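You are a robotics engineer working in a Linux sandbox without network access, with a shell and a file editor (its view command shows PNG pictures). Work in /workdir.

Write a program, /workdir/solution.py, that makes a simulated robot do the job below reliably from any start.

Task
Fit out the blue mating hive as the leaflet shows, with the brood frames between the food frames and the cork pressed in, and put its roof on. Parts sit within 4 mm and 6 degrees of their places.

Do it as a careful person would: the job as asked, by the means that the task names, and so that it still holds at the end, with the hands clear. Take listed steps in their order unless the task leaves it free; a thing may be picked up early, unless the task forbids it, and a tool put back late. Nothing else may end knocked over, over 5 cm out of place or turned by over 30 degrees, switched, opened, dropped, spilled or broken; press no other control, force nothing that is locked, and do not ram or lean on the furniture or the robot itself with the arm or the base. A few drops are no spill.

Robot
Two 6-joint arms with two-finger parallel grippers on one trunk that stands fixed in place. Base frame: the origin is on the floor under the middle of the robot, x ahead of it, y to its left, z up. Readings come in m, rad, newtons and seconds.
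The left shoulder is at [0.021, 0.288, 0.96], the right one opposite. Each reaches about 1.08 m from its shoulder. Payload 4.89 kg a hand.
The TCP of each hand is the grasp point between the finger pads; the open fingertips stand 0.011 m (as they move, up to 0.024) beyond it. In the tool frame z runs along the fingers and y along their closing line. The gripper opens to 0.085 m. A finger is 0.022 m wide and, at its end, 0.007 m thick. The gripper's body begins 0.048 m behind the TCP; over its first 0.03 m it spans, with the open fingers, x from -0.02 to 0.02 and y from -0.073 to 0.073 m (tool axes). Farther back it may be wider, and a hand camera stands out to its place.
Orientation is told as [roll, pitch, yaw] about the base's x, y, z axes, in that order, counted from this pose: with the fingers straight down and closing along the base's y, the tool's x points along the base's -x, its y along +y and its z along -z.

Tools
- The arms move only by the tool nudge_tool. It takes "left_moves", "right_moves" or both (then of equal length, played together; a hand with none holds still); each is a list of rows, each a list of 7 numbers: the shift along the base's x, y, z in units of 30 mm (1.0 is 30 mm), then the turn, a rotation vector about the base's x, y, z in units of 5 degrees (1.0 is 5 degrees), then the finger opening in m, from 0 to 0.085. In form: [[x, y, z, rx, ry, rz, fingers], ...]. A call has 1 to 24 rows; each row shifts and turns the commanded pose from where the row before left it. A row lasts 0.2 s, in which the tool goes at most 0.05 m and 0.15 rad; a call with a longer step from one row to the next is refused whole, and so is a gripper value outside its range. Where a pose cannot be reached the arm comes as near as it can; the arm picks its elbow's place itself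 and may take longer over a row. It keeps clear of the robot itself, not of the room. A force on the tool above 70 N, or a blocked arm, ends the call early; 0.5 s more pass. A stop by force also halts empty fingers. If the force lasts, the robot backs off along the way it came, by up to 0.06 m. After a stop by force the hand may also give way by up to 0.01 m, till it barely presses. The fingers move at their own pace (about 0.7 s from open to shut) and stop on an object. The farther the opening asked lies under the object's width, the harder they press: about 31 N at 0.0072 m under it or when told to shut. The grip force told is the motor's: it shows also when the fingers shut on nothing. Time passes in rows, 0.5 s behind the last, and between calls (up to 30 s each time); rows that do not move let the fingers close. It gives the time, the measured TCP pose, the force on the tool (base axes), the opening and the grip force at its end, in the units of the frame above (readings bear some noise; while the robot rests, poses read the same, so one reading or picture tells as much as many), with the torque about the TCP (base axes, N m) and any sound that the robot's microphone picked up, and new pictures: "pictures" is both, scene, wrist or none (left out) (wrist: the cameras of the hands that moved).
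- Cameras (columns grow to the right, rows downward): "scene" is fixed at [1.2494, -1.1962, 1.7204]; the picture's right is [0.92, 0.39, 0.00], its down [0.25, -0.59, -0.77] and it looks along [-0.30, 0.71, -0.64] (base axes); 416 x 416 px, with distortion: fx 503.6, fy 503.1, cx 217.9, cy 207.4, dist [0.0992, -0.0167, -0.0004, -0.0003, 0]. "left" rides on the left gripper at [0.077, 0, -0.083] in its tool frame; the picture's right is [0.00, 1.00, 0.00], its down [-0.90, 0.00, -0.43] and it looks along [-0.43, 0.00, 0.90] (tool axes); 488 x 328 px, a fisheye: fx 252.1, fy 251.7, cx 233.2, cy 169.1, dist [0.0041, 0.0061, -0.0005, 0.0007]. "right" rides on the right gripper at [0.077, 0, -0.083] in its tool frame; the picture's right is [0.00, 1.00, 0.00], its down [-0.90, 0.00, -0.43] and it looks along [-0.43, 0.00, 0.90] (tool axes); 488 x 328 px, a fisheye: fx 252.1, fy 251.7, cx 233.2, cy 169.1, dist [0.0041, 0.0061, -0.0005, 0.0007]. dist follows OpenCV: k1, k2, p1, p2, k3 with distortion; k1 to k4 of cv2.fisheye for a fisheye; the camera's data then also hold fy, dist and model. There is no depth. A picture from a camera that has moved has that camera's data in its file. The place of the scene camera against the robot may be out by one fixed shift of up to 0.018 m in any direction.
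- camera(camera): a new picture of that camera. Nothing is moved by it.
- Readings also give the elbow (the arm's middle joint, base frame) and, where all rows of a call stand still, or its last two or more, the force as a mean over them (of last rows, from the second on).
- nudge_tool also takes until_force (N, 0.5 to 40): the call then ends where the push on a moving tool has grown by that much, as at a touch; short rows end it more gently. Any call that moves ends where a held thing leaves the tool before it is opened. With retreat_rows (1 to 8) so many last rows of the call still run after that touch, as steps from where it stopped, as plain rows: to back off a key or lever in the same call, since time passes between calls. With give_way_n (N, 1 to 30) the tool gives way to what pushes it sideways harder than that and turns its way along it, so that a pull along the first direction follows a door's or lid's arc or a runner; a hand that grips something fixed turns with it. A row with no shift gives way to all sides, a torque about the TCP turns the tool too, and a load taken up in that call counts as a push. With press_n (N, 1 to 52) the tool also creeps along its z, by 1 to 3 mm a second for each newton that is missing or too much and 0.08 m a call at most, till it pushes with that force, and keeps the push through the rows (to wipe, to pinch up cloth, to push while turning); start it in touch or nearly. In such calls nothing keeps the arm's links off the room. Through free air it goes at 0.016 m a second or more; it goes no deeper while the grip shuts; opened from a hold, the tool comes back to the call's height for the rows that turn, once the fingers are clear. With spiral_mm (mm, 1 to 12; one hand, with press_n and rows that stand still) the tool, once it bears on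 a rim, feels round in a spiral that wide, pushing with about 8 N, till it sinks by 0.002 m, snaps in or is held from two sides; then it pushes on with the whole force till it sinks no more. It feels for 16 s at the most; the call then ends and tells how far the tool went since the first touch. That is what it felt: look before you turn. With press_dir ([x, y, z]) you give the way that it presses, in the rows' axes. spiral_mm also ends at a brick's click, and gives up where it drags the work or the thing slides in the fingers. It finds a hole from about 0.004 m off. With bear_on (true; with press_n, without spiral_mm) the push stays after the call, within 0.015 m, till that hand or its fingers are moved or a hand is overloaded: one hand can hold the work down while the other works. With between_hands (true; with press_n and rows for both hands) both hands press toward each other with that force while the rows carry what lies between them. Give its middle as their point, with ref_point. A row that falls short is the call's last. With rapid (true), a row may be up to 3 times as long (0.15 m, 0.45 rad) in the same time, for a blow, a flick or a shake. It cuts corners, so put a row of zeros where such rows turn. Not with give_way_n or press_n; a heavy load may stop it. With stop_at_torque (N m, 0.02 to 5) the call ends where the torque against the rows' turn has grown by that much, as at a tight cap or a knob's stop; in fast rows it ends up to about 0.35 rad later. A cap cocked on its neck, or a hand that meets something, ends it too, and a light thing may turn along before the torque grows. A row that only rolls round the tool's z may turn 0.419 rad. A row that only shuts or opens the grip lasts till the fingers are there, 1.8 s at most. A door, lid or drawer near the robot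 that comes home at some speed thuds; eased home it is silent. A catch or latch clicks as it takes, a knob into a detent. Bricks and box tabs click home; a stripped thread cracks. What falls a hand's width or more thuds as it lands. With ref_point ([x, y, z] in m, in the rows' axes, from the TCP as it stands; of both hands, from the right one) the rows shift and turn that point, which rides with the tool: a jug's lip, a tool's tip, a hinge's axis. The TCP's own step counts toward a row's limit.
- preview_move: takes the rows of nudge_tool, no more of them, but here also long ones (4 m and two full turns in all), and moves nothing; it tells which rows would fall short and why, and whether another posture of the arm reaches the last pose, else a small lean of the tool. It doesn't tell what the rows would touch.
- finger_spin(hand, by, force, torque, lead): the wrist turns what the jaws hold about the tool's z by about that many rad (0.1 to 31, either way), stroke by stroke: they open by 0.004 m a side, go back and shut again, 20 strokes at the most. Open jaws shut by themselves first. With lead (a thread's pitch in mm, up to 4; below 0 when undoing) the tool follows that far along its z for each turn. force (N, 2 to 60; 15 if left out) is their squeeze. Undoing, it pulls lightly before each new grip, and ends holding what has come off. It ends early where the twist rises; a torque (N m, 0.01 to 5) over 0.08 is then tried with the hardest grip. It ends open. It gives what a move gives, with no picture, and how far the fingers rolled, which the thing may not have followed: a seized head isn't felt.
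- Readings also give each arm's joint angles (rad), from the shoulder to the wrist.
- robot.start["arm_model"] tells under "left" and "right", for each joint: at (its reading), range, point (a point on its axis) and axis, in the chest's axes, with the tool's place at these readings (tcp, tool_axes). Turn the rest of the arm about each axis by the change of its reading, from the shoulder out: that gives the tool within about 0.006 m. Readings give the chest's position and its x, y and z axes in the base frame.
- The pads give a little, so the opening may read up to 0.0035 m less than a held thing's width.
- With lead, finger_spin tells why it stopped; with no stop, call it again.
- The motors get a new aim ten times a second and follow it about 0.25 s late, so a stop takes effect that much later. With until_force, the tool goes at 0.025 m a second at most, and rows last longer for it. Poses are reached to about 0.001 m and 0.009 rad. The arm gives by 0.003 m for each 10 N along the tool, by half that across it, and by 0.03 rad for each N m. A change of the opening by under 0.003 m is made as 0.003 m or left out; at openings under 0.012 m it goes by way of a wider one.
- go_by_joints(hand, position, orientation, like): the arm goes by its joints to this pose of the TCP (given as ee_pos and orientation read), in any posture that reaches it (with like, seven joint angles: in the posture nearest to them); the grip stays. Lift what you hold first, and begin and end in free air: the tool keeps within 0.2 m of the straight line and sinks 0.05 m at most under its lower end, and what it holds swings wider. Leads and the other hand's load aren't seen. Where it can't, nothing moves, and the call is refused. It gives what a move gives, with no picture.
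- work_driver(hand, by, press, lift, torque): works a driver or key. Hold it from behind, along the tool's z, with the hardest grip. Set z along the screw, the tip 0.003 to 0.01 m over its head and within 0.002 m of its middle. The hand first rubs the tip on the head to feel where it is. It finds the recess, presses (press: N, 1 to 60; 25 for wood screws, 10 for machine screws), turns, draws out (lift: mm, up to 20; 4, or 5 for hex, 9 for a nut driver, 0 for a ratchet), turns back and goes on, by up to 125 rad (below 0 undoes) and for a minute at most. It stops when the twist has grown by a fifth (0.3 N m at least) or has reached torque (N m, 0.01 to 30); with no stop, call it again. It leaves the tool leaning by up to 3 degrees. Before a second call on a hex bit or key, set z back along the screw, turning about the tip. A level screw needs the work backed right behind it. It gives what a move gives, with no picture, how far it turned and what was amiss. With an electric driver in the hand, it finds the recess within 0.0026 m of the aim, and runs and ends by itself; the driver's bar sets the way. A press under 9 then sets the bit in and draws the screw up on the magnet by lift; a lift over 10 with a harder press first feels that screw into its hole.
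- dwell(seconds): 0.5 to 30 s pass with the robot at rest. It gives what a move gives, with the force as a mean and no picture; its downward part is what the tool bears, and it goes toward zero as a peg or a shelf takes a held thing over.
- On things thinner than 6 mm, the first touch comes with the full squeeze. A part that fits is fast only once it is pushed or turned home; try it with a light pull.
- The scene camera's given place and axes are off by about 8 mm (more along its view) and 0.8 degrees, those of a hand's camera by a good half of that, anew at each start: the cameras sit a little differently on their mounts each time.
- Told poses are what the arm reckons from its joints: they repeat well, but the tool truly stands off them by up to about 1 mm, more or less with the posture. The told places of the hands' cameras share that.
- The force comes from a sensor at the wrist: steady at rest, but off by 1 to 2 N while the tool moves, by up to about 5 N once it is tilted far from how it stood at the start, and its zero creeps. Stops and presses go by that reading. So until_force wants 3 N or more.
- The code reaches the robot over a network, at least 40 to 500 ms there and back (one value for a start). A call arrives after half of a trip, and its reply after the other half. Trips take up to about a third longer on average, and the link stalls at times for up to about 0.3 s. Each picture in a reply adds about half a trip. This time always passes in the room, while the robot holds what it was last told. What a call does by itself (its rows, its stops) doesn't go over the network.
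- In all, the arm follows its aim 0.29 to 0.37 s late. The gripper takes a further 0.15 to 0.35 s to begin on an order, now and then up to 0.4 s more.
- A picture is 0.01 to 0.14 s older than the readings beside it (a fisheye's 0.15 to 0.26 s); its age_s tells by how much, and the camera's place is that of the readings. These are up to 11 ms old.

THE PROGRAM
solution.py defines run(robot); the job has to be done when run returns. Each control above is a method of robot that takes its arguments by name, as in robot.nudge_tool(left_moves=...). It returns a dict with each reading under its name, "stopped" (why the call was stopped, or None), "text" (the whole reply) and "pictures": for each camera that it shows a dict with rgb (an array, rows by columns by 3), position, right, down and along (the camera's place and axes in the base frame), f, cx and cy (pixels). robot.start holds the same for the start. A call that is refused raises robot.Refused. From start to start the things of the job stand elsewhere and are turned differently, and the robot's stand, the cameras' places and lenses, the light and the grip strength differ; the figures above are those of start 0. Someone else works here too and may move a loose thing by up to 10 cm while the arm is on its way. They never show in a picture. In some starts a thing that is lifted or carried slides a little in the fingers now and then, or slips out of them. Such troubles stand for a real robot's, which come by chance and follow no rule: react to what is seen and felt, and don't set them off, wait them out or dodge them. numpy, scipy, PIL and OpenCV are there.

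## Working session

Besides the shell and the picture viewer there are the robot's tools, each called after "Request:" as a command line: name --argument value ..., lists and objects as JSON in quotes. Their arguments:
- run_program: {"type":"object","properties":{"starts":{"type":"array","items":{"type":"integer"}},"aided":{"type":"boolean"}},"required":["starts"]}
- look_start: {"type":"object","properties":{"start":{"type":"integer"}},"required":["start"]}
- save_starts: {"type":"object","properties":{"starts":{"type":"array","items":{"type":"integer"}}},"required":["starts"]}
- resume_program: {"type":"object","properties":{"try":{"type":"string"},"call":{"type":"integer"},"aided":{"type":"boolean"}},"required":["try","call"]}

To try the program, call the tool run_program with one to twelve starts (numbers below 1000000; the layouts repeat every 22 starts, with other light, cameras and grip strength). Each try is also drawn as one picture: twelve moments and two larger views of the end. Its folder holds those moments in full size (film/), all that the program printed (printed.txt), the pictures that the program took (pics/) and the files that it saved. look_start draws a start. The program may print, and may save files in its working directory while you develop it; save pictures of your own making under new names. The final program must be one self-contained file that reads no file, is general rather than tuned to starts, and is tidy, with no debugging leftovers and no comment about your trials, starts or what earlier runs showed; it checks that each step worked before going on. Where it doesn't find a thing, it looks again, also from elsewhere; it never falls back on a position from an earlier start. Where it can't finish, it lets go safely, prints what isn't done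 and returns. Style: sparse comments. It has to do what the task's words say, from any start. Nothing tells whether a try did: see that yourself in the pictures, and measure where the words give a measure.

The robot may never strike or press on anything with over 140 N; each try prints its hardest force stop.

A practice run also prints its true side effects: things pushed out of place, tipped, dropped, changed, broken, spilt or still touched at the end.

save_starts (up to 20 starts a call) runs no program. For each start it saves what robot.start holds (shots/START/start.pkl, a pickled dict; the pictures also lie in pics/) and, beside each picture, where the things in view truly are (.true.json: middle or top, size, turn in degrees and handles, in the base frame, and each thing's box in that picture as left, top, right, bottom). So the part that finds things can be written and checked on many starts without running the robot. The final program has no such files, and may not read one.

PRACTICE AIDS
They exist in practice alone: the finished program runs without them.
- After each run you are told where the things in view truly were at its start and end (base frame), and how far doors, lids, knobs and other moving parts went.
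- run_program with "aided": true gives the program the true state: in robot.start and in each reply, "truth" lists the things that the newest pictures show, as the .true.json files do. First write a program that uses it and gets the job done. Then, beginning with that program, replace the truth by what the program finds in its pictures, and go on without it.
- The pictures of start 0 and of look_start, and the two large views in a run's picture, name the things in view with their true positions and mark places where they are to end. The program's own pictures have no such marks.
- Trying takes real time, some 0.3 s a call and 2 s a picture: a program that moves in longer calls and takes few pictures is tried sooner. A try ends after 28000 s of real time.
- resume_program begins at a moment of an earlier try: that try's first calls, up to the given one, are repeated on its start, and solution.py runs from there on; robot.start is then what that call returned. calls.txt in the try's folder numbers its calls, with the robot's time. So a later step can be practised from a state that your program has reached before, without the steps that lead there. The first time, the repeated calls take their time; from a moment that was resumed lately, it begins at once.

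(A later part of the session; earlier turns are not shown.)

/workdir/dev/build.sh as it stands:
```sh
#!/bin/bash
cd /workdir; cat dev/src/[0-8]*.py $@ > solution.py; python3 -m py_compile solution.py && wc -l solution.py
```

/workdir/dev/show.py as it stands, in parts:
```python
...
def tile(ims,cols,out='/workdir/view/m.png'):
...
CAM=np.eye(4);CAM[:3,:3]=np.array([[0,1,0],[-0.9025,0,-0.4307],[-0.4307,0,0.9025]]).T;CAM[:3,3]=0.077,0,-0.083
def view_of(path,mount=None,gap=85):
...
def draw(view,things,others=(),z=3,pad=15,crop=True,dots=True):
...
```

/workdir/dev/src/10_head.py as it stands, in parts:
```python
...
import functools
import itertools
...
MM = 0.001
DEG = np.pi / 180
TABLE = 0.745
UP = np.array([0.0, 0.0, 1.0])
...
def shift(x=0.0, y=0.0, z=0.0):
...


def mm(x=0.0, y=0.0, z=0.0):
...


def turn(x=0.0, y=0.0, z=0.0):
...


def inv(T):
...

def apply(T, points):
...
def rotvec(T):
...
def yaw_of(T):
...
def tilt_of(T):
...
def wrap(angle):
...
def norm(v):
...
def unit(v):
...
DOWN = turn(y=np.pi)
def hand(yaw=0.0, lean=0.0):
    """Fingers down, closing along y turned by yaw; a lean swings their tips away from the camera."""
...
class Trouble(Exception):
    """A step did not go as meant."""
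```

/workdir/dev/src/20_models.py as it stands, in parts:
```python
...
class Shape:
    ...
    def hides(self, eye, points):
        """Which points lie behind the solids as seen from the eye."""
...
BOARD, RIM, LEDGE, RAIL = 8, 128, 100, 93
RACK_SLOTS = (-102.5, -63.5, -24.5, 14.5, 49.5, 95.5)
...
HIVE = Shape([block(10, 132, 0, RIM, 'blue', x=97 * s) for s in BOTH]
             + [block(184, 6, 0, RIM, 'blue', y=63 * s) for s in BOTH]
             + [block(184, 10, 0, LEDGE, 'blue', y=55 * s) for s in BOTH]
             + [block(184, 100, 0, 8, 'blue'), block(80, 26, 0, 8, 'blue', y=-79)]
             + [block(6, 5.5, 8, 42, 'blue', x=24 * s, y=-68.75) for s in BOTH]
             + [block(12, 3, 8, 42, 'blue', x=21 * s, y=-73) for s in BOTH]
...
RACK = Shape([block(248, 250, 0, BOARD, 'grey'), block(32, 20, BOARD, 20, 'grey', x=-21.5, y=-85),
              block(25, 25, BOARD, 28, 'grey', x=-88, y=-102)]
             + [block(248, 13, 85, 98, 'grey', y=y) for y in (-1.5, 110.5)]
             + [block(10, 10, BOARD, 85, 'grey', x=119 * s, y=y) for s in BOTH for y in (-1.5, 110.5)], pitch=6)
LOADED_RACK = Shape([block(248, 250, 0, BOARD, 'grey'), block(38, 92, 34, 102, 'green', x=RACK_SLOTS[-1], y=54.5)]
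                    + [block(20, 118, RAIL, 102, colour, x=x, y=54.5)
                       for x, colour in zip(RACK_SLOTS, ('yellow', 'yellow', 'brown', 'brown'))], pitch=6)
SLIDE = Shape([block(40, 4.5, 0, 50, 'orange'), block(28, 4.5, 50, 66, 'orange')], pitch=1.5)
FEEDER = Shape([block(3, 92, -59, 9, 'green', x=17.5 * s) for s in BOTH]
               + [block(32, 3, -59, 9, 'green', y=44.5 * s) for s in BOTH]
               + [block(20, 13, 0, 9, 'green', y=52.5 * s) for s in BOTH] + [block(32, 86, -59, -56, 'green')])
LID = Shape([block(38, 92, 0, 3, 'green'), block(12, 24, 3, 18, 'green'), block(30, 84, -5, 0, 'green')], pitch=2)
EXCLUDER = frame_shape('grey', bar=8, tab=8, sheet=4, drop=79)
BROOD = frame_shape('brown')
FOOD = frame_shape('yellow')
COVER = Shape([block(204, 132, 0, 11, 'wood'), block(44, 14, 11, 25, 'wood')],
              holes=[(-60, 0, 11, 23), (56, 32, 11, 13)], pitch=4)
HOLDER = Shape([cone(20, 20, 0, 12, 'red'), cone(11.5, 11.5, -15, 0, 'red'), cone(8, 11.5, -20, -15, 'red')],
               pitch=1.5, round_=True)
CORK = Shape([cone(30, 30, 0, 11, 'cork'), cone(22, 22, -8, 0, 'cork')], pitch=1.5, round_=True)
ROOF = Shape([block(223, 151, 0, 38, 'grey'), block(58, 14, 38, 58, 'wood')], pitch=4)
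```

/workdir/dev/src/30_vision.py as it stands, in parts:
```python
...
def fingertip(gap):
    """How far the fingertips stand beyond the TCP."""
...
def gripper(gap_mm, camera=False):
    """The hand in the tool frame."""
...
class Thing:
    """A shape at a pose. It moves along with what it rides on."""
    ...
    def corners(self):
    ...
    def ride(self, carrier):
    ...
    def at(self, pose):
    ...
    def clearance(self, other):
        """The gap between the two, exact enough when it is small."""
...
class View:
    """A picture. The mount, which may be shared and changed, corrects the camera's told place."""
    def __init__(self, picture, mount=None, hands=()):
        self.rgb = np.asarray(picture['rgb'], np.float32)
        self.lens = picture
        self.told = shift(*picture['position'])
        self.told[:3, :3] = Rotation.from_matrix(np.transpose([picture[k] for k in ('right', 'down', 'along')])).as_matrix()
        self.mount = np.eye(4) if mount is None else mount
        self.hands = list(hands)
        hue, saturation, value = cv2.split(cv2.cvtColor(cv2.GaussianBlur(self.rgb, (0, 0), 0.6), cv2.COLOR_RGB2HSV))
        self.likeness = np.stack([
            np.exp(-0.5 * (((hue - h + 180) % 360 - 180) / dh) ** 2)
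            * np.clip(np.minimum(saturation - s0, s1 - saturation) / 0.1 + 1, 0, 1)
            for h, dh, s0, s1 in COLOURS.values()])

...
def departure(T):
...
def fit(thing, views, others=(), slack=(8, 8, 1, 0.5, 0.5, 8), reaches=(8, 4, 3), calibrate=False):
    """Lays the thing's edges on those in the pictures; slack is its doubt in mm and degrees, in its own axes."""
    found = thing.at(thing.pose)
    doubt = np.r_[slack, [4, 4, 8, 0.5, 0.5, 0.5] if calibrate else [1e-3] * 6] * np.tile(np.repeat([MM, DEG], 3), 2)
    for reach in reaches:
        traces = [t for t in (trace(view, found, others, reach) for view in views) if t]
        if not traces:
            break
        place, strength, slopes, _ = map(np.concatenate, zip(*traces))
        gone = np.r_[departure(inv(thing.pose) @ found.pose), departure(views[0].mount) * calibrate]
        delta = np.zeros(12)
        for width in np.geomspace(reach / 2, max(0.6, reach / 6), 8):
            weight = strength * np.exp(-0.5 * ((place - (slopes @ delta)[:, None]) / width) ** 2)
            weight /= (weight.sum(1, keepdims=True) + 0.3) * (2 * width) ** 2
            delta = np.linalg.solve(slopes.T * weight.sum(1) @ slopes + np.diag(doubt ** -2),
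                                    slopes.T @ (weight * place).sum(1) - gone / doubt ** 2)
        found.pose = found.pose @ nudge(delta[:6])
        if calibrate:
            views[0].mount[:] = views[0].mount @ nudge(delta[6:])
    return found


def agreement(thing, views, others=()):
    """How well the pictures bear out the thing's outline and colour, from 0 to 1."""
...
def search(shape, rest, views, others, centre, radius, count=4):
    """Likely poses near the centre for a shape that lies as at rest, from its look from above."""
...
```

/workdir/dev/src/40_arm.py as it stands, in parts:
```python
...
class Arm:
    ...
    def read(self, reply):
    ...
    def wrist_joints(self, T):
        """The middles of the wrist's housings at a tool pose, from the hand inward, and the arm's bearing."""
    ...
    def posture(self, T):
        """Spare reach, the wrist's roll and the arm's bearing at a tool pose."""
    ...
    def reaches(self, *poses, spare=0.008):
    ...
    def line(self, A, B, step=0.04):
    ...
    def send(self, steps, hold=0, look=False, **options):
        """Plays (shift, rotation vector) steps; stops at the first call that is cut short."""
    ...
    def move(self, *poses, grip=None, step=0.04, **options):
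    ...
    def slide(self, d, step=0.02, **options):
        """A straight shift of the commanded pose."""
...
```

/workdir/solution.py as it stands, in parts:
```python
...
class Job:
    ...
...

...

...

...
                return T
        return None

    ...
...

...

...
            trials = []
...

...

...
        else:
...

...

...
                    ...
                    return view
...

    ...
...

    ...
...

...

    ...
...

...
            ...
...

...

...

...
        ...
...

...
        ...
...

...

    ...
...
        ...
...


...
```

```bash
cd /workdir && cat > dev/src/50_parts.py <<'EOF'


# ---------------------------------------------------------------- the parts

Hold = collections.namedtuple('Hold', 'point yaw width depth cost', defaults=[0])
Plan = collections.namedtuple('Plan', 'grasp width seat')


class Part(Thing):
    """A part with its seat on a base.

    holds: where to grip (mm), the closing line's turn from the part's y (degrees), the width there and
    how far the fingertips go beyond that point. mouth: the height over the seat (mm) for the last look.
    """

    def __init__(self, name, shape, base, seat, holds, mouth, turns=(0, 180), sway=0.5):
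        super().__init__(name, shape)
        self.base, self.seat, self.holds, self.mouth, self.sway = base, seat, holds, mouth * MM, sway
        self.turns = range(0, 360, 15) if shape.round else turns

    def seats(self):
        return [self.seat @ turn(z=angle * DEG) for angle in self.turns]

    def miss(self):
        """How far it is from its seat, in mm and degrees."""
        pose = inv(self.base.pose) @ self.pose
        angle = tilt_of(pose) if self.shape.round else min(norm(rotvec(inv(seat) @ pose)) for seat in self.seats())
        return norm((pose - self.seat)[:3, 3]) / MM, angle / DEG


def leaflet(hive):
    """The parts in the leaflet's order. The hive's entrance is at its -y side."""
    def frame(name, shape, x):
        return Part(name, shape, hive, mm(x, 0, LEDGE), [Hold((0, 0, 18), 0, 30, 6)], mouth=36)

    feeder = Part('feeder', FEEDER, hive, mm(-70, 0, LEDGE), [Hold((17.5, 0, 2), 90, 3, 8)], mouth=36)
    cover = Part('inner cover', COVER, hive, mm(0, 0, RIM),
                 [Hold((0, 0, 18), 90, 44, 5), Hold((0, 0, 18), 0, 14, 5, cost=20)], mouth=12, turns=(0,), sway=2)
    return [
        Part('entrance slide', SLIDE, hive, mm(0, -68.6, 8), [Hold((0, -6, 59), 90, 28, 6)], mouth=40),
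        feeder,
        Part('feeder lid', LID, feeder, mm(0, 0, 9), [Hold((0, 0, 11), 0, 24, 6)], mouth=14, sway=8),
        frame('queen excluder', EXCLUDER, -43),
        frame('first brood frame', BROOD, 9.5),
        frame('second brood frame', BROOD, 40.5),
        frame('first food frame', FOOD, -21.5),
        frame('second food frame', FOOD, 71.5),
        cover,
        Part('queen cell holder', HOLDER, cover, mm(56, 32, 11), [Hold((0, 0, 6), 0, 20, 4)], mouth=27),
        Part('cork', CORK, cover, mm(-60, 0, 11), [Hold((0, 0, 6), 0, 30, 4)], mouth=15, sway=4),
        Part('roof', ROOF, hive, mm(0, 0, RIM - 8),
             [Hold((0, 0, 48), 90, 58, 7), Hold((0, 0, 48), 0, 14, 7, cost=5)], mouth=40, sway=2),
    ]
EOF
cat > dev/src/60_job.py <<'EOF'


# ---------------------------------------------------------------- the job

class Job:
    FOUND = 0.22

    def __init__(self, robot):
        self.robot = robot
        self.arm = Arm(robot, 'right')
        self.mount = np.eye(4)
        self.camera = inv(self.arm.pose) @ View(robot.start['pictures']['right']).told
        self.hand = Thing('hand', gripper(85), self.arm.pose)
        self.hive, self.rack = Thing('hive', HIVE), Thing('rack', RACK)
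        self.parts = leaflet(self.hive)
        self.held = None

    def others(self, *things):
        return [t for t in (self.hive, self.rack, *self.parts) if t.local is not None and t not in things]

    # -------- moving about

    def raised(self, T, load=None):
        """The pose lifted till the hand and its load (points in the tool frame) pass over everything."""
        top = max(thing.corners[:, 2].max() for thing in self.others(self.held)) + 0.02
        points = gripper(20).corners if load is None else np.r_[gripper(20).corners, load]
        return shift(z=max(0, top - apply(T, points)[:, 2].min())) @ T

    def travel(self, T, **options):
        """Up, over and down to the pose."""
        load = apply(self.held.local, self.held.shape.corners) if self.held else None
        start, end = self.raised(self.arm.pose, load), self.raised(T, load)
        between = [self.raised(P, load) for P in self.arm.line(start, end)]
        self.arm.move(start, *between, T, **options)
        if self.arm.stopped or norm((self.arm.pose - T)[:3, 3]) > 0.02:
            raise Trouble('the arm did not get where it was sent')

    def view(self):
        """The picture that came with the last move."""
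        self.hand.pose = self.arm.pose
        fingers = Thing('hand', gripper(round(self.arm.gap / MM)), self.arm.pose)
        return View(self.arm.reply['pictures']['right'], self.mount, [fingers])

    def viewpoint(self, target, yaw, distance, lean=0.0):
        """A pose from which the camera looks at the target; the hand tilts outward where it must."""
        outward = unit(np.r_[(target - self.arm.base)[:2], 0])
        for tilt in range(0, 60, 5):
            T = turn(*np.cross(outward, UP) * tilt * DEG) @ hand(yaw, lean)
            T = self.raised(shift(*(target - apply(T @ self.camera, [0, 0, distance]))) @ T)
            if self.arm.reaches(T):
                return T
        return None

    def look_from(self, *poses):
        views = []
        for T in poses:
            if T is not None:
                self.travel(T, look=True)
                views.append(self.view())
        return views

    # -------- finding things

    def survey(self):
        """Finds the hive, calibrates the hand camera on it, and finds the rack and the parts."""
        Arm(self.robot, 'left').move(shift(0.42, 0.45, 1.2) @ hand())
        scene = [View(self.robot.start['pictures']['scene'])]
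        for thing, shape in ((self.hive, HIVE), (self.rack, LOADED_RACK)):
            guesses = search(shape, shift(z=TABLE), scene, [], (0.7, -0.1), 0.7, count=6)
            pose, _ = best_fit(Thing('', shape), guesses, scene, [], (30, 30, 10, 1, 1, 10), (6, 4, 2))
            thing.pose = shift(*pose[:2, 3], TABLE) @ turn(z=yaw_of(pose))
        views = self.calibrate()

        target = apply(self.rack.pose, [0, 0, 0.05])
        views += self.look_from(self.viewpoint(target, yaw_of(self.rack.pose) + np.pi / 2, 0.36, -20 * DEG))
        self.locate(self.rack, views[-1:], 0.15)
        for part in self.parts:
            self.locate(part, views if part.shape in (COVER, ROOF) else views[-1:], 0.5)

    def calibrate(self):
        hive = self.hive
        for _ in range(3):
            middle = apply(hive.pose, [0, 0, RIM * MM])
            bearing = self.arm.posture(shift(*middle) @ hand())[2]
            views = self.look_from(*(self.viewpoint(middle, bearing + yaw * DEG, distance, lean * DEG) for yaw, distance, lean
                                     in ((-135, 0.3, -15), (-45, 0.22, -5), (45, 0.3, -10), (135, 0.22, -5))))
            loose = (20, 20, 10, 1, 1, 10), (12, 6, 3)
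            guesses = [hive.pose] + [P for view in views for P in search(HIVE, shift(z=TABLE), [view], [], middle, 0.15, 1)]
            singles = [best_fit(hive, guesses, [view], [], *loose) for view in views]
            yaw = yaw_of(max(singles, key=lambda single: single[1])[0])
            middle = np.median([pose[:2, 3] for pose, _ in singles], 0)
            trials = []
            for flip in (0, np.pi):
                self.mount[:] = np.eye(4)
                found = fit(hive.at(shift(*middle, TABLE) @ turn(z=yaw + flip)), views, [],
                            (8, 8, 0.3, 0.1, 0.1, 8), (14, 8, 4, 3, 2), calibrate=True)
                trials.append(([agreement(found, [view]) for view in views], found.pose, self.mount.copy()))
            scores, hive.pose, self.mount[:] = max(trials, key=lambda trial: sum(trial[0]))
            if min(scores) > 0.3:
                return views
        raise Trouble('the hive was not found')

    def refit(self, thing, views):
        """Brings a pose up to date where the thing has hardly moved; tells whether it is still there."""
        sway = getattr(thing, 'sway', 0.1)
        slack = (8, 8, 3 if thing in self.parts else 0.5, sway, sway, 0.01 if thing.shape.round else 6)
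        pose, score = best_fit(thing, [thing.pose], views, self.others(thing), slack, (6, 4, 3, 2))
        if score > self.FOUND:
            thing.pose = pose
        return score > self.FOUND

    def locate(self, thing, views, radius):
        """Searches the pictures for the thing, around where it was last seen."""
        others = self.others(thing)
        centre = (self.rack if thing.local is None and thing.shape not in (COVER, ROOF) else
                  self.hive if thing.local is None else thing).pose[:3, 3]
        if thing.shape in (FEEDER, EXCLUDER, BROOD, FOOD):
            guesses = [self.rack.pose @ mm(x, 54.5, RAIL) for x in RACK_SLOTS]
        elif thing.shape is SLIDE:
            guesses = [self.rack.pose @ mm(-21.5, -85, BOARD)]
        else:
            guesses = []
            for tilt in (0, 74) if thing.shape is HOLDER else (0,):
                rest = turn(y=tilt * DEG)
                floor = TABLE + (0.005 if thing in self.parts else 0) - apply(rest, thing.shape.corners)[:, 2].min()
                guesses += search(thing.shape, shift(z=floor) @ rest, views, others, centre, radius, 3)
        guesses = [P for P in guesses if all(norm((P - t.pose)[:3, 3]) > 0.012 for t in others)]
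        sway = getattr(thing, 'sway', 0.1)
        slack = (8, 8, 4 if thing in self.parts else 0.5, sway, sway, 0.01 if thing.shape.round else 6)
        pose, score = best_fit(thing, guesses, views, others, slack, (6, 4, 3, 2))
        if thing is self.hive and abs(wrap(yaw_of(pose) - yaw_of(thing.pose))) > np.pi / 2:
            pose = pose @ turn(z=np.pi)
        if score > self.FOUND:
            thing.pose = pose
        return score > self.FOUND

    def outlooks(self, thing):
        """Poses from which to look for the thing: the best view of its last place first, then wider ones."""
        if thing.local is not None:
            middle = thing.corners.mean(0)
            distance = 0.22 + norm(thing.corners - middle).max() * 0.7
            skin = thing.shape.skin[::3]
            points, normals = apply(thing.pose, skin[:, :3]), skin[:, 3:6] @ thing.pose[:3, :3].T
            rated = []
            for k in range(4):
                T = self.viewpoint(middle, yaw_of(thing.pose) + (k + 0.5) * np.pi / 2, distance, 5 * DEG)
                if T is not None:
                    eye = (T @ self.camera)[:3, 3]
                    area = np.maximum((normals * unit(eye - points)).sum(1), 0)
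                    for other in self.others():
                        area[other.shape.hides(apply(inv(other.pose), eye), apply(inv(other.pose), points))] = 0
                    spin = abs(self.arm.posture(T)[1] - self.arm.posture(self.arm.pose)[1])
                    rated.append((area.sum() * (1 - 0.04 * spin), T))
            yield from (T for _, T in sorted(rated, key=lambda pair: -pair[0])[:3])
        for anchor in (self.rack, self.hive):
            for k in range(4):
                yaw = yaw_of(anchor.pose) + k * np.pi / 2
                yield self.viewpoint((anchor.pose @ turn(z=k * np.pi / 2) @ mm(-130))[:3, 3], yaw, 0.35, -15 * DEG)

    def find(self, thing):
        """Looks till the thing is seen; gives the picture that shows it."""
        for T in self.outlooks(thing):
            for view in self.look_from(T):
                if thing.local is not None and self.refit(thing, [view]) or self.locate(thing, [view], 0.3):
                    return view
        raise Trouble(f'the {thing.name} was not found')

    # -------- planning a grip

    def clear(self, T, opening, things):
        """Whether the hand can come down to the pose."""
        shape = gripper(round(opening / MM), camera=True)
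        wrist, _ = self.arm.wrist_joints(T)
        if apply(T, shape.corners)[:, 2].min() < TABLE + MM or wrist[:, 2].min() < TABLE + 0.07:
            return False
        return all(thing.shape.distance(apply(inv(thing.pose), wrist)).min() > 0.065
                   and all(Thing('hand', shape, shift(z=z) @ T).clearance(thing) > MM for z in (0, 0.015, 0.04))
                   for thing in things)

    def passable(self, T, load):
        return self.arm.reaches(T, self.raised(T, load))

    def plan(self, part, seats):
        """The most upright grip that works both where the part is and at one of the seats."""
        upright = part.shape.round and tilt_of(part.pose) < 30 * DEG
        grips = [(hold, hold.yaw + yaw, lean) for hold in part.holds
                 for yaw in (range(0, 360, 15) if upright else (0, 180)) for lean in range(-60, 61, 5)]
        roll = self.arm.posture(self.arm.pose)[1]
        options = []
        for hold, yaw, lean in grips:
            aim = mm(*hold.point) @ hand(yaw * DEG, lean * DEG)
            pick = part.pose @ aim
            if tilt_of(pick @ DOWN) < 50 * DEG and self.arm.reaches(pick, spare=-0.02):
                cost = hold.cost + tilt_of(pick @ DOWN) / DEG + 0.3 * abs(self.arm.posture(pick)[1] - roll)
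                options.append((cost + abs(lean), hold, aim))
        others = self.others(part)
        for _, hold, aim in sorted(options, key=lambda option: option[0]):
            width = hold.width * MM
            for depth in range(hold.depth, -1, -2):
                grasp = aim @ shift(z=depth * MM - fingertip(width))
                load = apply(inv(grasp), part.shape.corners)
                if not (self.passable(part.pose @ grasp, load) and self.clear(part.pose @ grasp, width + 0.004, [part])
                        and self.clear(part.pose @ grasp, width + 0.014, others)):
                    continue
                for seat in seats:
                    place = part.base.pose @ self.entry(part, seat) @ grasp
                    if self.passable(place, load) and self.clear(place, width + 0.008, others):
                        return Plan(grasp, width, seat)
        return None

    def entry(self, part, seat):
        """Where the part is let go. The slide goes part way into its guides, leaning off the wall."""
        if part.shape is SLIDE:
            return shift(*seat[:3, 3]) @ mm(z=24) @ turn(x=4 * DEG) @ turn(z=yaw_of(seat))
        return seat

    # -------- taking and placing

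    def lower(self, distance, feel=0.0):
        """Straight down, and gently on by feel; tells whether something stopped the hand."""
        self.arm.slide(-UP * distance, until_force=6)
        if feel and not self.arm.stopped:
            self.arm.slide(-UP * feel, step=MM, until_force=3.5)
        return bool(self.arm.stopped)

    def fetch(self, part, seats):
        """Takes the part with a grip that suits one of the seats; gives the plan, or None if there is none."""
        for _ in range(4):
            first = self.find(part)
            plan = self.plan(part, seats)
            if plan is None:
                return None
            before = part.pose
            self.travel(shift(z=0.045) @ part.pose @ plan.grasp, grip=plan.width + 0.014, look=True)
            second = self.view()
            if not self.refit(part, [second]) or norm((part.pose - before)[:2, 3]) > 0.008:
                continue
            self.refit(part, [first, second])
            target = part.pose @ plan.grasp
            self.arm.move(shift(z=0.03) @ target)
            self.arm.move(shift(z=0.03) @ target)
            if self.lower(self.arm.pose[2, 3] - target[2, 3]):
                continue
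            self.arm.fingers(max(0.0, plan.width - 0.012))
            if abs(self.arm.gap - plan.width) < 0.004 and self.arm.gap > MM:
                self.hand.pose = self.arm.pose
                part.ride(self.hand)
                part.local, self.held = inv(plan.grasp), part
                self.arm.slide(UP * 0.03, step=0.01)
                return plan
            self.arm.fingers(plan.width + 0.014)
        raise Trouble(f'the {part.name} could not be gripped')

    def check_hold(self, view, plan):
        """Measures how the part sits between the fingers."""
        part = self.held
        if self.arm.gap < plan.width - 0.005 or self.arm.gap < MM:
            raise Trouble(f'the {part.name} left the fingers')
        pivot = self.hand.pose @ shift(z=fingertip(plan.width) - 0.006)
        guesses = [pivot @ turn(y=angle * DEG) @ inv(pivot) @ part.pose for angle in (0, -7, 7, -15, 15)]
        frame = part.pose[:3, :3].T @ self.hand.pose[:3, 1]
        slack = np.r_[np.where(abs(frame) > 0.7, 0.7, 4), np.where(abs(frame) > 0.7, 6, 0.7)]
        pose, score = best_fit(part, guesses, [view], [], slack, (8, 4, 3, 2))
        if score > self.FOUND / 2:
            part.pose = pose

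    def aim(self, part, plan, rise):
        """The tool pose that holds the part this far over its place."""
        return shift(z=rise) @ part.base.pose @ self.entry(part, plan.seat) @ inv(part.local)

    def sight(self, part, plan):
        """From the last picture, updates the held part and its base."""
        view = self.view()
        self.check_hold(view, plan)
        if not (self.refit(self.hive, [view]) or self.locate(self.hive, [view], 0.15)):
            raise Trouble('the hive is not in sight')
        if part.base is not self.hive:
            self.refit(part.base, [view])

    def place(self, part, plan):
        load = apply(part.local, part.shape.corners)
        mouth = part.mouth - (self.entry(part, plan.seat) - plan.seat)[2, 3]
        above = self.raised(self.aim(part, plan, mouth), load)
        back = 0.07 if part.shape in (COVER, ROOF) else 0.0
        self.travel(above @ shift(x=-back) if self.arm.reaches(above @ shift(x=-back)) else above, look=True)
        self.sight(part, plan)
        target = self.aim(part, plan, mouth)
        aside = self.hive.pose[:3, 1] * (-0.004 if part.shape is SLIDE else 0)
        self.arm.move(shift(*aside) @ self.raised(target, load))
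        if self.lower(self.arm.pose[2, 3] - target[2, 3]):
            raise Trouble(f'the {part.name} met something on its way in')
        self.arm.send([], look=True)
        self.sight(part, plan)
        self.trim(part, plan, mouth)
        self.lower(self.arm.pose[2, 3] - self.aim(part, plan, 0.002)[2, 3], feel=0.0 if part.shape is SLIDE else 0.007)
        self.let_go(part, plan.width)

    def trim(self, part, plan, rise):
        """Lines the part's origin up with its place, as finely as the arm steps."""
        target = self.aim(part, plan, rise)
        self.arm.move(target)
        for _ in range(3):
            error = (target @ part.local - self.arm.pose @ part.local)[:3, 3] * [1, 1, 0]
            if abs(error).max() < 0.55 * MM:
                break
            self.arm.slide(np.rint(error / MM) * MM)

    def let_go(self, part, width):
        self.hand.pose = self.arm.pose
        part.ride(None)
        self.held = None
        self.arm.fingers(width + 0.008)
        self.arm.slide(UP * 0.05, step=0.015)

    def seated(self, part):
        self.arm.send([], look=True)
        view = self.view()
        self.refit(self.hive, [view])
        part.ride(part.base)
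        part.local = min(part.seats(), key=lambda seat: norm(rotvec(inv(seat) @ part.local)))
        found = self.refit(part, [view])
        distance, angle = part.miss()
        return found and distance < 3 and angle < 4

    def fit_out(self, part):
        plan = self.fetch(part, part.seats())
        if plan is None and part.shape is COVER:
            plan = self.fetch(part, [part.seat @ turn(z=k * np.pi / 12) for k in range(24)])
            self.place(part, plan)
            part.ride(self.hive)
            plan = self.fetch(part, part.seats())
        if plan is None:
            raise Trouble(f'no grip reaches the {part.name}')
        self.place(part, plan)
        self.seated(part)


def run(robot):
    job = Job(robot)
    job.survey()
    for part in job.parts:
        job.fit_out(part)
EOF
sed -i 's/^import functools/import collections\nimport functools/' dev/src/10_head.py
cat > dev/debug.py <<'EOF'


# ================================================================ DEBUG HOOKS
import pickle, sys, time, traceback
np.set_printoptions(precision=1, suppress=True, linewidth=200)
LOG = open('log.txt', 'w')
STATE = {'calls': 0, 'truth': {}, 'dumps': [], 'job': None}
TRUE = {HIVE: 'hive body', FEEDER: 'frame feeder', EXCLUDER: 'queen excluder', FOOD: 'food frame', BROOD: 'brood frame', LID: 'feeder lid',
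        SLIDE: 'entrance slide', COVER: 'inner cover', HOLDER: 'queen cell holder', ROOF: 'hive roof', CORK: 'vent cork', RACK: 'frame rack'}


def log(*a):
    print(f"[{STATE['calls']}]", *a, file=LOG, flush=True)


def vs_truth(t):
    if t.local is None:
        return 'unknown'
    c = (t.shape.corners.max(0) + t.shape.corners.min(0)) / 2
    p = apply(t.pose, c)
    s = f"at {np.round(p * 1000).astype(int)} yaw {yaw_of(t.pose) / DEG:.1f} tilt {tilt_of(t.pose) / DEG:.1f}"
    cands = [x for x in STATE['truth'].get(TRUE[t.shape], [])]
    if cands:
        x = min(cands, key=lambda x: norm(p - x['centre']))
        s += f" | err {(p - x['centre']) * 1000} dyaw {(yaw_of(t.pose) / DEG - x['yaw'] + 90) % 180 - 90:.1f} truetilt {x['tilt']}"
    return s


class Spy:
    def __init__(self, robot):
        self.robot, self.start = robot, robot.start
        self.take(robot.start)

    def take(self, r):
        new = {}
        for t in r.get('truth') or []:
            if t not in new.setdefault(t['name'], []):
                new[t['name']].append(t)
        STATE['truth'].update(new)

    def __getattr__(self, name):
        def call(**k):
            r = getattr(self.robot, name)(**k)
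            STATE['calls'] += 1
            self.take(r)
            if r['stopped'] or 'short' in r['text'] or 'sound' in r['text'].lower():
                log('   !', r['stopped'], np.array(r['right_force']), np.array(r['right_ee_pos']) * 1000, [l for l in r['text'].split('\n') if 'short' in l or 'sound' in l.lower()])
            return r
        return call


def dump(tag):
    job = STATE['job']
    STATE['dumps'].append(dict(tag=tag, call=STATE['calls'], mount=job.mount.copy(), gap=job.arm.gap, tool=job.arm.pose, held=job.held and job.held.name,
                               poses={t.name: t.pose for t in job.others()}, truth=dict(STATE['truth'])))


_best_fit = best_fit


def best_fit(*a, **k):
    r = _best_fit(*a, **k)
    STATE['score'] = r[1]
    return r


def hook(name, after):
    if not hasattr(Job, name):
        return
    f = getattr(Job, name)

    def g(self, *a, **k):
        t0 = time.process_time()
        try:
            r = f(self, *a, **k)
        except Trouble as e:
            log(name, 'TROUBLE', e)
            raise
        after(self, r, time.process_time() - t0, *a, **k)
        return r
    setattr(Job, name, g)


def seen(tag):
    def after(self, r, dt, thing, *a, **k):
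        log(f"  {tag} {thing.name} {bool(r)} score {STATE.get('score', 0):.2f}", vs_truth(thing))
        dump(f'{tag} {thing.name}')
    return after


def after_hold(self, r, dt, view, plan):
    d = departure(plan.grasp @ self.held.local)
    log(f"  hold score {STATE['score']:.2f} gap {self.arm.gap * 1000:.1f} slip {d[:3] / MM} {d[3:] / DEG}", vs_truth(self.held))
    dump('hold ' + self.held.name)


def after_plan(self, r, dt, part, seats):
    if r is None:
        log('  plan NONE', part.name, f'{dt:.1f}s')
    else:
        log('  plan', part.name, f"w {r.width * 1000:.0f} grasp yaw {yaw_of(r.grasp @ DOWN) / DEG:.0f} lean {tilt_of(r.grasp @ DOWN) / DEG:.0f} tip {apply(r.grasp, [0, 0, fingertip(r.width)]) * 1000} seat yaw {yaw_of(r.seat) / DEG:.0f} {dt:.1f}s")


def after_lower(self, r, dt, *a, **k):
    p = self.held
    if p:
        d = inv(p.base.pose) @ self.arm.pose @ p.local
        log(f"  lower stopped {r} part-seat {(d - p.seat)[:3, 3] * 1000} force {self.arm.force}")


hook('refit', seen('refit'))
hook('locate', seen('locate'))
hook('check_hold', after_hold)
hook('plan', after_plan)
hook('lower', after_lower)
hook('calibrate', lambda self, r, dt: log('mount', departure(self.mount) * [1000, 1000, 1000, 57, 57, 57], vs_truth(self.hive)))
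hook('seated', lambda self, r, dt, part: log('SEATED' if r else 'NOT SEATED', part.name, np.array(part.miss()), (inv(part.base.pose) @ part.pose - part.seat)[:3, 3] * 1000))
hook('fetch', lambda self, r, dt, part, *a: log('fetched', part.name, r is not None, f'gap {self.arm.gap * 1000:.1f}'))
hook('__init__', lambda self, r, dt, robot: STATE.update(job=self))
_run = run


def run(robot):
    try:
        _run(Spy(robot))
    except Exception:
        log(traceback.format_exc())
        print('EXC', sys.exc_info()[1])
    log('cpu', time.process_time())
    pickle.dump(STATE['dumps'], open('dumps.pkl', 'wb'))
EOF
dev/build.sh dev/debug.py
```

```text
1087 solution.py
```

Request:
run_program --starts '[15]' --aided true

```text
start 15: the program ran to its end; ended at 167 s after 72 calls; force stops 0; side effects: hv grid is still touched; picture: runs/012_start15/film.png
truly, at the start (base frame, m): hive body middle [0.817, -0.305, 0.809], turned -24.0 degrees; frame feeder middle [0.686, -0.184, 0.813], turned -45.0 degrees; queen excluder middle [0.653, -0.151, 0.811], turned -45.0 degrees; food frame middle [0.546, -0.044, 0.814], turned -45.0 degrees; brood frame middle [0.601, -0.099, 0.814], turned -45.0 degrees; brood frame middle [0.629, -0.126, 0.814], turned -45.0 degrees; food frame middle [0.573, -0.071, 0.814], turned -45.0 degrees; feeder lid middle [0.512, -0.29, 0.762], turned -39.0 degrees; entrance slide middle [0.504, -0.2, 0.786], turned -45.0 degrees; inner cover middle [0.889, -0.618, 0.765], turned -51.0 degrees; queen cell holder middle [0.422, -0.083, 0.761], turned -87.0 degrees; hive roof middle [1.018, -0.514, 0.782], turned -51.0 degrees; vent cork middle [0.474, -0.12, 0.762], turned -45.0 degrees; frame rack middle [0.58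, -0.155, 0.795], turned -45.0 degrees
truly, at the end (base frame, m): hive body middle [0.817, -0.305, 0.809], turned -24.0 degrees; frame feeder middle [0.758, -0.264, 0.817], turned -24.0 degrees; queen excluder middle [0.781, -0.275, 0.906], turned -24.0 degrees; food frame middle [0.546, -0.044, 0.814], turned -45.0 degrees; brood frame middle [0.601, -0.099, 0.814], turned -45.0 degrees; brood frame middle [0.629, -0.126, 0.814], turned -45.0 degrees; food frame middle [0.573, -0.071, 0.814], turned -45.0 degrees; feeder lid middle [0.76, -0.265, 0.857], turned 156.0 degrees; entrance slide middle [0.795, -0.356, 0.788], turned -24.0 degrees; inner cover middle [0.889, -0.618, 0.765], turned -51.0 degrees; queen cell holder middle [0.422, -0.083, 0.761], turned -87.0 degrees; hive roof middle [1.018, -0.514, 0.782], turned -51.0 degrees; vent cork middle [0.474, -0.12, 0.762], turned -45.0 degrees; frame rack middle [0.58, -0.155, 0.795], turned -45.0 degrees; leaflet middle [1.082, -0.167, 0.878], turned -50.0 degrees; roof board middle [0.958, -0.563, 0.749], turned -51.0 degrees
EXC the queen excluder met something on its way in
```

```bash
cd /workdir && cat runs/012_start15/log.txt | cut -c1-170; ls runs/012_start15/pics | grep png | tr '\n' ' '; head -5 runs/012_start15/calls.txt | cut -c1-200
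```

```text
[5] mount [-3.1 -3.1 -4.1 -0.2 -0.1  0.4] at [ 817 -307  809] yaw -24.5 tilt 0.1 | err [-0.3 -2.1 -0.1] dyaw -0.5 truetilt 0
[6]   locate rack True score 0.27 at [ 580 -157  794] yaw -45.2 tilt 0.1 | err [-0.2 -2.4 -0.5] dyaw -0.2 truetilt 0
[6]   locate entrance slide False score 0.17 unknown
[6]   locate feeder True score 0.56 at [ 687 -186  811] yaw -45.2 tilt 0.1 | err [ 1.1 -2.3 -1.9] dyaw -0.2 truetilt 0
[6]   locate feeder lid True score 0.35 at [ 511 -293  760] yaw 139.9 tilt 6.2 | err [-1.5 -3.  -1.5] dyaw -1.1 truetilt 8
[6]   locate queen excluder True score 0.46 at [ 653 -154  814] yaw -45.3 tilt 0.3 | err [ 0.2 -2.8  2.8] dyaw -0.3 truetilt 0
[6]   locate first brood frame True score 0.52 at [ 631 -128  812] yaw -45.2 tilt 1.0 | err [ 1.7 -1.9 -1.6] dyaw -0.2 truetilt 0
[6]   locate second brood frame True score 0.49 at [602 -99 811] yaw -45.4 tilt 1.1 | err [ 1.3  0.1 -2.7] dyaw -0.4 truetilt 0
[6]   locate first food frame True score 0.40 at [574 -72 813] yaw -44.9 tilt 1.1 | err [ 0.8 -0.6 -1.5] dyaw 0.1 truetilt 0
[6]   locate second food frame False score 0.22 unknown
[6]   locate inner cover True score 0.29 at [ 889 -622  766] yaw -51.2 tilt 1.4 | err [ 0.1 -4.4  0.6] dyaw -0.2 truetilt 0
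[6]   locate queen cell holder True score 0.57 at [424 -85 766] yaw -0.0 tilt 0.1 | err [ 2.1 -2.3  4.7] dyaw 87.0 truetilt 0
[6]   locate cork True score 0.59 at [ 474 -121  759] yaw -0.0 tilt 1.0 | err [-0.2 -1.3 -3. ] dyaw 45.0 truetilt 0
[6]   locate roof True score 0.63 at [1017 -518  782] yaw -51.4 tilt 0.8 | err [-1.1 -3.7  0.2] dyaw -0.4 truetilt 0
[7]   locate entrance slide True score 0.53 at [ 504 -203  786] yaw -47.8 tilt 0.1 | err [ 0.2 -3.4 -0.4] dyaw -2.8 truetilt 0
[7]   plan entrance slide w 28 grasp yaw -90 lean 0 tip [-0. -6. 55.] seat yaw 0 0.1s
[8]   refit entrance slide True score 0.62 at [ 503 -202  783] yaw -45.2 tilt 0.2 | err [-1.  -2.2 -2.5] dyaw -0.2 truetilt 0
[8]   refit entrance slide True score 0.53 at [ 503 -202  784] yaw -47.0 tilt 0.3 | err [-0.7 -2.  -1.5] dyaw -2.0 truetilt 0
[13] fetched entrance slide True gap 28.1
[14]   hold score 0.64 gap 28.1 slip [ 0.4 -0.3  1.4] [-0.1 -0.3  0.8] at [ 793 -360  927] yaw -24.1 tilt 3.8 | err [-1.1 -2.4 -0.8] dyaw -1.1 truetilt 4
[14]   refit hive True score 0.74 at [ 817 -307  809] yaw -24.5 tilt 0.1 | err [ 0.  -2.  -0.3] dyaw -0.5 truetilt 0
[16]   lower stopped False part-seat [-0.  -4.  39.7] force [0.  0.5 0. ]
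[17]   hold score 0.00 gap 28.1 slip [ 0.4 -0.3  1.4] [-0.1 -0.3  0.8] at [ 791 -363  826] yaw -24.2 tilt 4.0 | err [-0.8 -2.2 -1.4] dyaw -0.2 truetilt 4
[17]   refit hive True score 0.62 at [ 818 -306  809] yaw -24.7 tilt 0.2 | err [ 0.8 -1.4 -0.5] dyaw -0.7 truetilt 0
[20]   lower stopped False part-seat [-0.8  1.  25.1] force [-0.1 -0.1 -0.1]
[23]   refit hive True score 0.68 at [ 817 -307  808] yaw -24.6 tilt 0.2 | err [ 0.3 -1.5 -0.6] dyaw -0.6 truetilt 0
[23]   refit entrance slide False score 0.00 at [ 794 -357  785] yaw -24.6 tilt 0.2 | err [-0.8 -1.1 -2.6] dyaw -0.6 truetilt 0
[23] NOT SEATED entrance slide [0. 0.] [0. 0. 0.]
[24]   refit feeder True score 0.53 at [ 686 -186  811] yaw -45.2 tilt 0.4 | err [-0.4 -2.2 -1.8] dyaw -0.2 truetilt 0
[24]   plan feeder w 3 grasp yaw -90 lean 0 tip [17.5 -0.  -6. ] seat yaw 0 0.2s
[25]   refit feeder True score 0.53 at [ 685 -185  813] yaw -45.3 tilt 0.4 | err [-0.8 -1.1 -0.5] dyaw -0.3 truetilt 0
[25]   refit feeder True score 0.51 at [ 686 -185  813] yaw -45.2 tilt 0.7 | err [-0.4 -1.1  0. ] dyaw -0.2 truetilt 0
[30] fetched feeder True gap 2.9
[31]   hold score 0.63 gap 2.9 slip [-0.5 -0.7 -1.3] [ 0.5 -0.6 -0.3] at [ 759 -266  926] yaw -24.7 tilt 0.9 | err [-0.2 -1.1 -0.4] dyaw -0.7 truetilt 0
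[31]   refit hive True score 0.51 at [ 817 -307  809] yaw -24.4 tilt 0.2 | err [-0.2 -1.8  0.1] dyaw -0.4 truetilt 0
[33]   lower stopped False part-seat [-0.2  0.2 35.6] force [-0.1  0.2 -0.3]
[34]   hold score 0.46 gap 2.9 slip [-0.3 -0.4 -1.3] [ 0.4 -0.8 -0.3] at [ 759 -266  856] yaw -24.2 tilt 0.5 | err [-0.4 -0.6 -0.3] dyaw -0.2 truetilt 0
[34]   refit hive True score 0.45 at [ 817 -306  810] yaw -24.5 tilt 0.3 | err [ 0.  -1.3  0.6] dyaw -0.5 truetilt 0
[37]   lower stopped False part-seat [-0.1 -0.4 -3.5] force [0.  0.4 3.1]
[40]   refit hive True score 0.46 at [ 817 -307  810] yaw -24.4 tilt 0.3 | err [-0.  -1.6  0.5] dyaw -0.4 truetilt 0
[40]   refit feeder True score 0.53 at [ 759 -266  817] yaw -24.7 tilt 0.3 | err [-0.4 -0.6  0.5] dyaw -0.7 truetilt 0
[40] SEATED feeder [2.7 0.3] [ 0.   0.2 -2.7]
[41]   refit feeder lid True score 0.60 at [ 511 -291  761] yaw 141.0 tilt 4.8 | err [-0.9 -1.4 -1.2] dyaw 0.0 truetilt 8
[41]   plan feeder lid w 24 grasp yaw 180 lean 0 tip [-0.  0.  5.] seat yaw 0 0.1s
[43]   refit feeder lid True score 0.49 at [ 512 -292  761] yaw 141.1 tilt 7.9 | err [ 0.3 -2.5 -1.2] dyaw 0.1 truetilt 8
[43]   refit feeder lid True score 0.54 at [ 511 -292  763] yaw 140.7 tilt 6.8 | err [-0.8 -2.1  0.9] dyaw -0.3 truetilt 8
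[48] fetched feeder lid True gap 26.1
[50]   hold score 0.54 gap 26.1 slip [ 0.1 -0.4 -1.2] [-0.3  0.2 -0.2] at [ 758 -266  904] yaw -24.8 tilt 0.1 | err [-0.7 -0.8 -0.5] dyaw 0.2 truetilt 1
[50]   refit hive True score 0.70 at [ 817 -307  809] yaw -24.4 tilt 0.3 | err [-0.1 -2.   0.1] dyaw -0.4 truetilt 0
[50]   refit feeder False score 0.19 at [ 759 -266  817] yaw -24.8 tilt 0.3 | err [-0.3 -0.9  0. ] dyaw -0.8 truetilt 0
[52]   lower stopped False part-seat [-0.1  0.2 14.6] force [0.3 0.7 0. ]
[53]   hold score 0.52 gap 26.1 slip [ 0.2 -0.3 -1. ] [-0.3  2.1 -0.3] at [ 759 -266  872] yaw -25.0 tilt 1.9 | err [-0.3 -0.5 -0.5] dyaw 0.0 truetilt 1
[53]   refit hive True score 0.65 at [ 817 -307  808] yaw -24.4 tilt 0.3 | err [ 0.4 -1.5 -0.5] dyaw -0.4 truetilt 0
[53]   refit feeder False score 0.13 at [ 759 -265  816] yaw -24.8 tilt 0.3 | err [ 0.1 -0.5 -0.6] dyaw -0.8 truetilt 0
[59]    ! stopped in row 5 (right hand): the force on the tool changed by as much as was asked; the commanded pose now lies on the row's line, as far along as the tool go
[59]   lower stopped True part-seat [ 0.1  0.9 -0.5] force [0.  0.7 0.7]
[62]   refit hive True score 0.72 at [ 817 -307  809] yaw -24.4 tilt 0.2 | err [-0.  -1.9 -0.2] dyaw -0.4 truetilt 0
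[62]   refit feeder lid True score 0.57 at [ 759 -265  856] yaw -23.9 tilt 1.7 | err [-0.9 -1.2 -0.1] dyaw 0.1 truetilt 0
[62] SEATED feeder lid [1.5 2.1] [ 0.2  0.7 -1.4]
[63]   refit queen excluder True score 0.49 at [ 654 -155  815] yaw -45.7 tilt 0.3 | err [ 0.7 -4.2  3.6] dyaw -0.7 truetilt 0
[63]   plan queen excluder w 30 grasp yaw 180 lean 0 tip [-0.  0. 12.] seat yaw 0 0.1s
[64]   refit queen excluder True score 0.43 at [ 655 -152  811] yaw -45.6 tilt 0.2 | err [ 2.4 -0.6  0.4] dyaw -0.6 truetilt 0
[64]   refit queen excluder True score 0.47 at [ 655 -151  810] yaw -45.7 tilt 0.6 | err [ 1.6 -0.3 -1.4] dyaw -0.7 truetilt 0
[69] fetched queen excluder True gap 29.9
[70]   hold score 0.39 gap 29.9 slip [ 0.9 -1.3  1.6] [-0.4 -3.7  0.1] at [ 785 -280  948] yaw -24.3 tilt 4.0 | err [ 2.4 -2.6  0.7] dyaw -0.3 truetilt 0
[70]   refit hive True score 0.77 at [ 817 -307  809] yaw -24.4 tilt 0.2 | err [-0.3 -2.5 -0.1] dyaw -0.4 truetilt 0
[72]    ! stopped in row 3 (right hand): the force on the tool changed by as much as was asked; the commanded pose now lies on the row's line, as far along as the tool go
[72]   lower stopped True part-seat [ 1.1  0.3 87.6] force [0.8 0.3 1.1]
[72] Traceback (most recent call last):
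  File "solution.py", line 1082, in run
    _run(Spy(robot))
    ~~~~^^^^^^^^^^^^
  File "solution.py", line 957, in run
    job.fit_out(part)
    ~~~~~~~~~~~^^^^^^
  File "solution.py", line 949, in fit_out
    self.place(part, plan)
    ~~~~~~~~~~^^^^^^^^^^^^
  File "solution.py", line 906, in place
    raise Trouble(f'the {part.name} met something on its way in')
<run_path>.Trouble: the queen excluder met something on its way in

[72] cpu 17.304289812
000_left.png 000_right.png 000_scene.png 002_right.png 004_right.png 005_right.png 007_right.png 008_right.png 010_right.png 012_right.png 020_right.png 024_right.png 032_right.png 033_right.png 035_right.png 043_right.png 047_right.png 054_right.png 055_right.png 059_right.png 068_right.png 071_right.png 082_right.png 083_right.png 084_right.png 091_right.png 1 3.5 s nudge_tool
2 10.6 s nudge_tool
3 14.8 s nudge_tool
4 18.9 s nudge_tool
5 23.1 s nudge_tool
```

```bash
cd /workdir && cat >> dev/show.py <<'EOF'
import pickle
NAMES={p.name:p.shape for p in leaflet(None)};NAMES.update(hive=HIVE,rack=RACK)
class Run:
    def __init__(s,pat):
        s.dir=sorted(glob.glob(f'/workdir/runs/*{pat}'))[-1];s.dumps=pickle.load(open(s.dir+'/dumps.pkl','rb'))
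        s.pics=[(f[:-5],json.load(open(f))) for f in sorted(glob.glob(s.dir+'/pics/*_right.json'))]
    def get(s,call,tag=''):
        return [d for d in s.dumps if d['call']==call and tag in d['tag']][-1]
    def view(s,d):
        c=d['tool']@CAM
        if 'npic' in d:f=s.pics[d['npic']][0]
        else:f=min(s.pics,key=lambda p:norm(np.array(p[1]['position'])-c[:3,3])+norm(np.array(p[1]['right'])-c[:3,0]))[0]
        return view_of(f,d['mount'].copy(),round(d['gap']*1000))
    def things(s,d):return {n:Thing(n,NAMES[n],p) for n,p in d['poses'].items()}
def pic(run,call,names,z=3,pad=12,crop=True,dots=True):
    d=run.get(call);T=run.things(d);v=run.view(d)
    ts=[t for n,t in T.items() if any(k in n for k in names)]
    try:im=draw(v,ts,list(T.values()),z=z,pad=pad,crop=crop,dots=dots)
    except Exception:im=draw(v,ts,[],z=1,crop=False,dots=False)
    im=im.copy();cv2.putText(im,str(call),(3,14),0,.5,(0,255,0),1);return im
EOF
cat > dev/v.py <<'EOF'
exec(open('/workdir/dev/show.py').read())
# usage: v.py cols run:call:names:zoom[:f|n] ...
ims=[]
for a in sys.argv[2:]:
    a=a.split(':');o=a[4] if len(a)>4 else ''
    ims.append(pic(Run(a[0]),int(a[1]),a[2].split(','),z=int(a[3]),crop='f' not in o,dots='n' not in o))
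tile(ims,int(sys.argv[1]))
EOF
python3 - <<'EOF'
s=open('/workdir/dev/debug.py').read()
s=s.replace("            self.take(r)\n","            self.take(r)\n            STATE['npic'] = STATE.get('npic', 0) + ('right' in (r.get('pictures') or {}))\n")
s=s.replace("dict(tag=tag, call=","dict(tag=tag, npic=STATE.get('npic', 0), call=")
s=s.replace("log('   !', r['stopped'], ","log('   !', str(r['stopped'])[:60].replace('(right hand): the force on the tool changed', 'touch'), ")
open('/workdir/dev/debug.py','w').write(s)
EOF
python3 dev/v.py 3 012_start15:70:exclu:4 012_start15:70:exclu:4:n 012_start15:64:exclu:4 012_start15:53:feeder:3 012_start15:34:feeder:3 012_start15:14:slide:6
```

```text
(no output)
```

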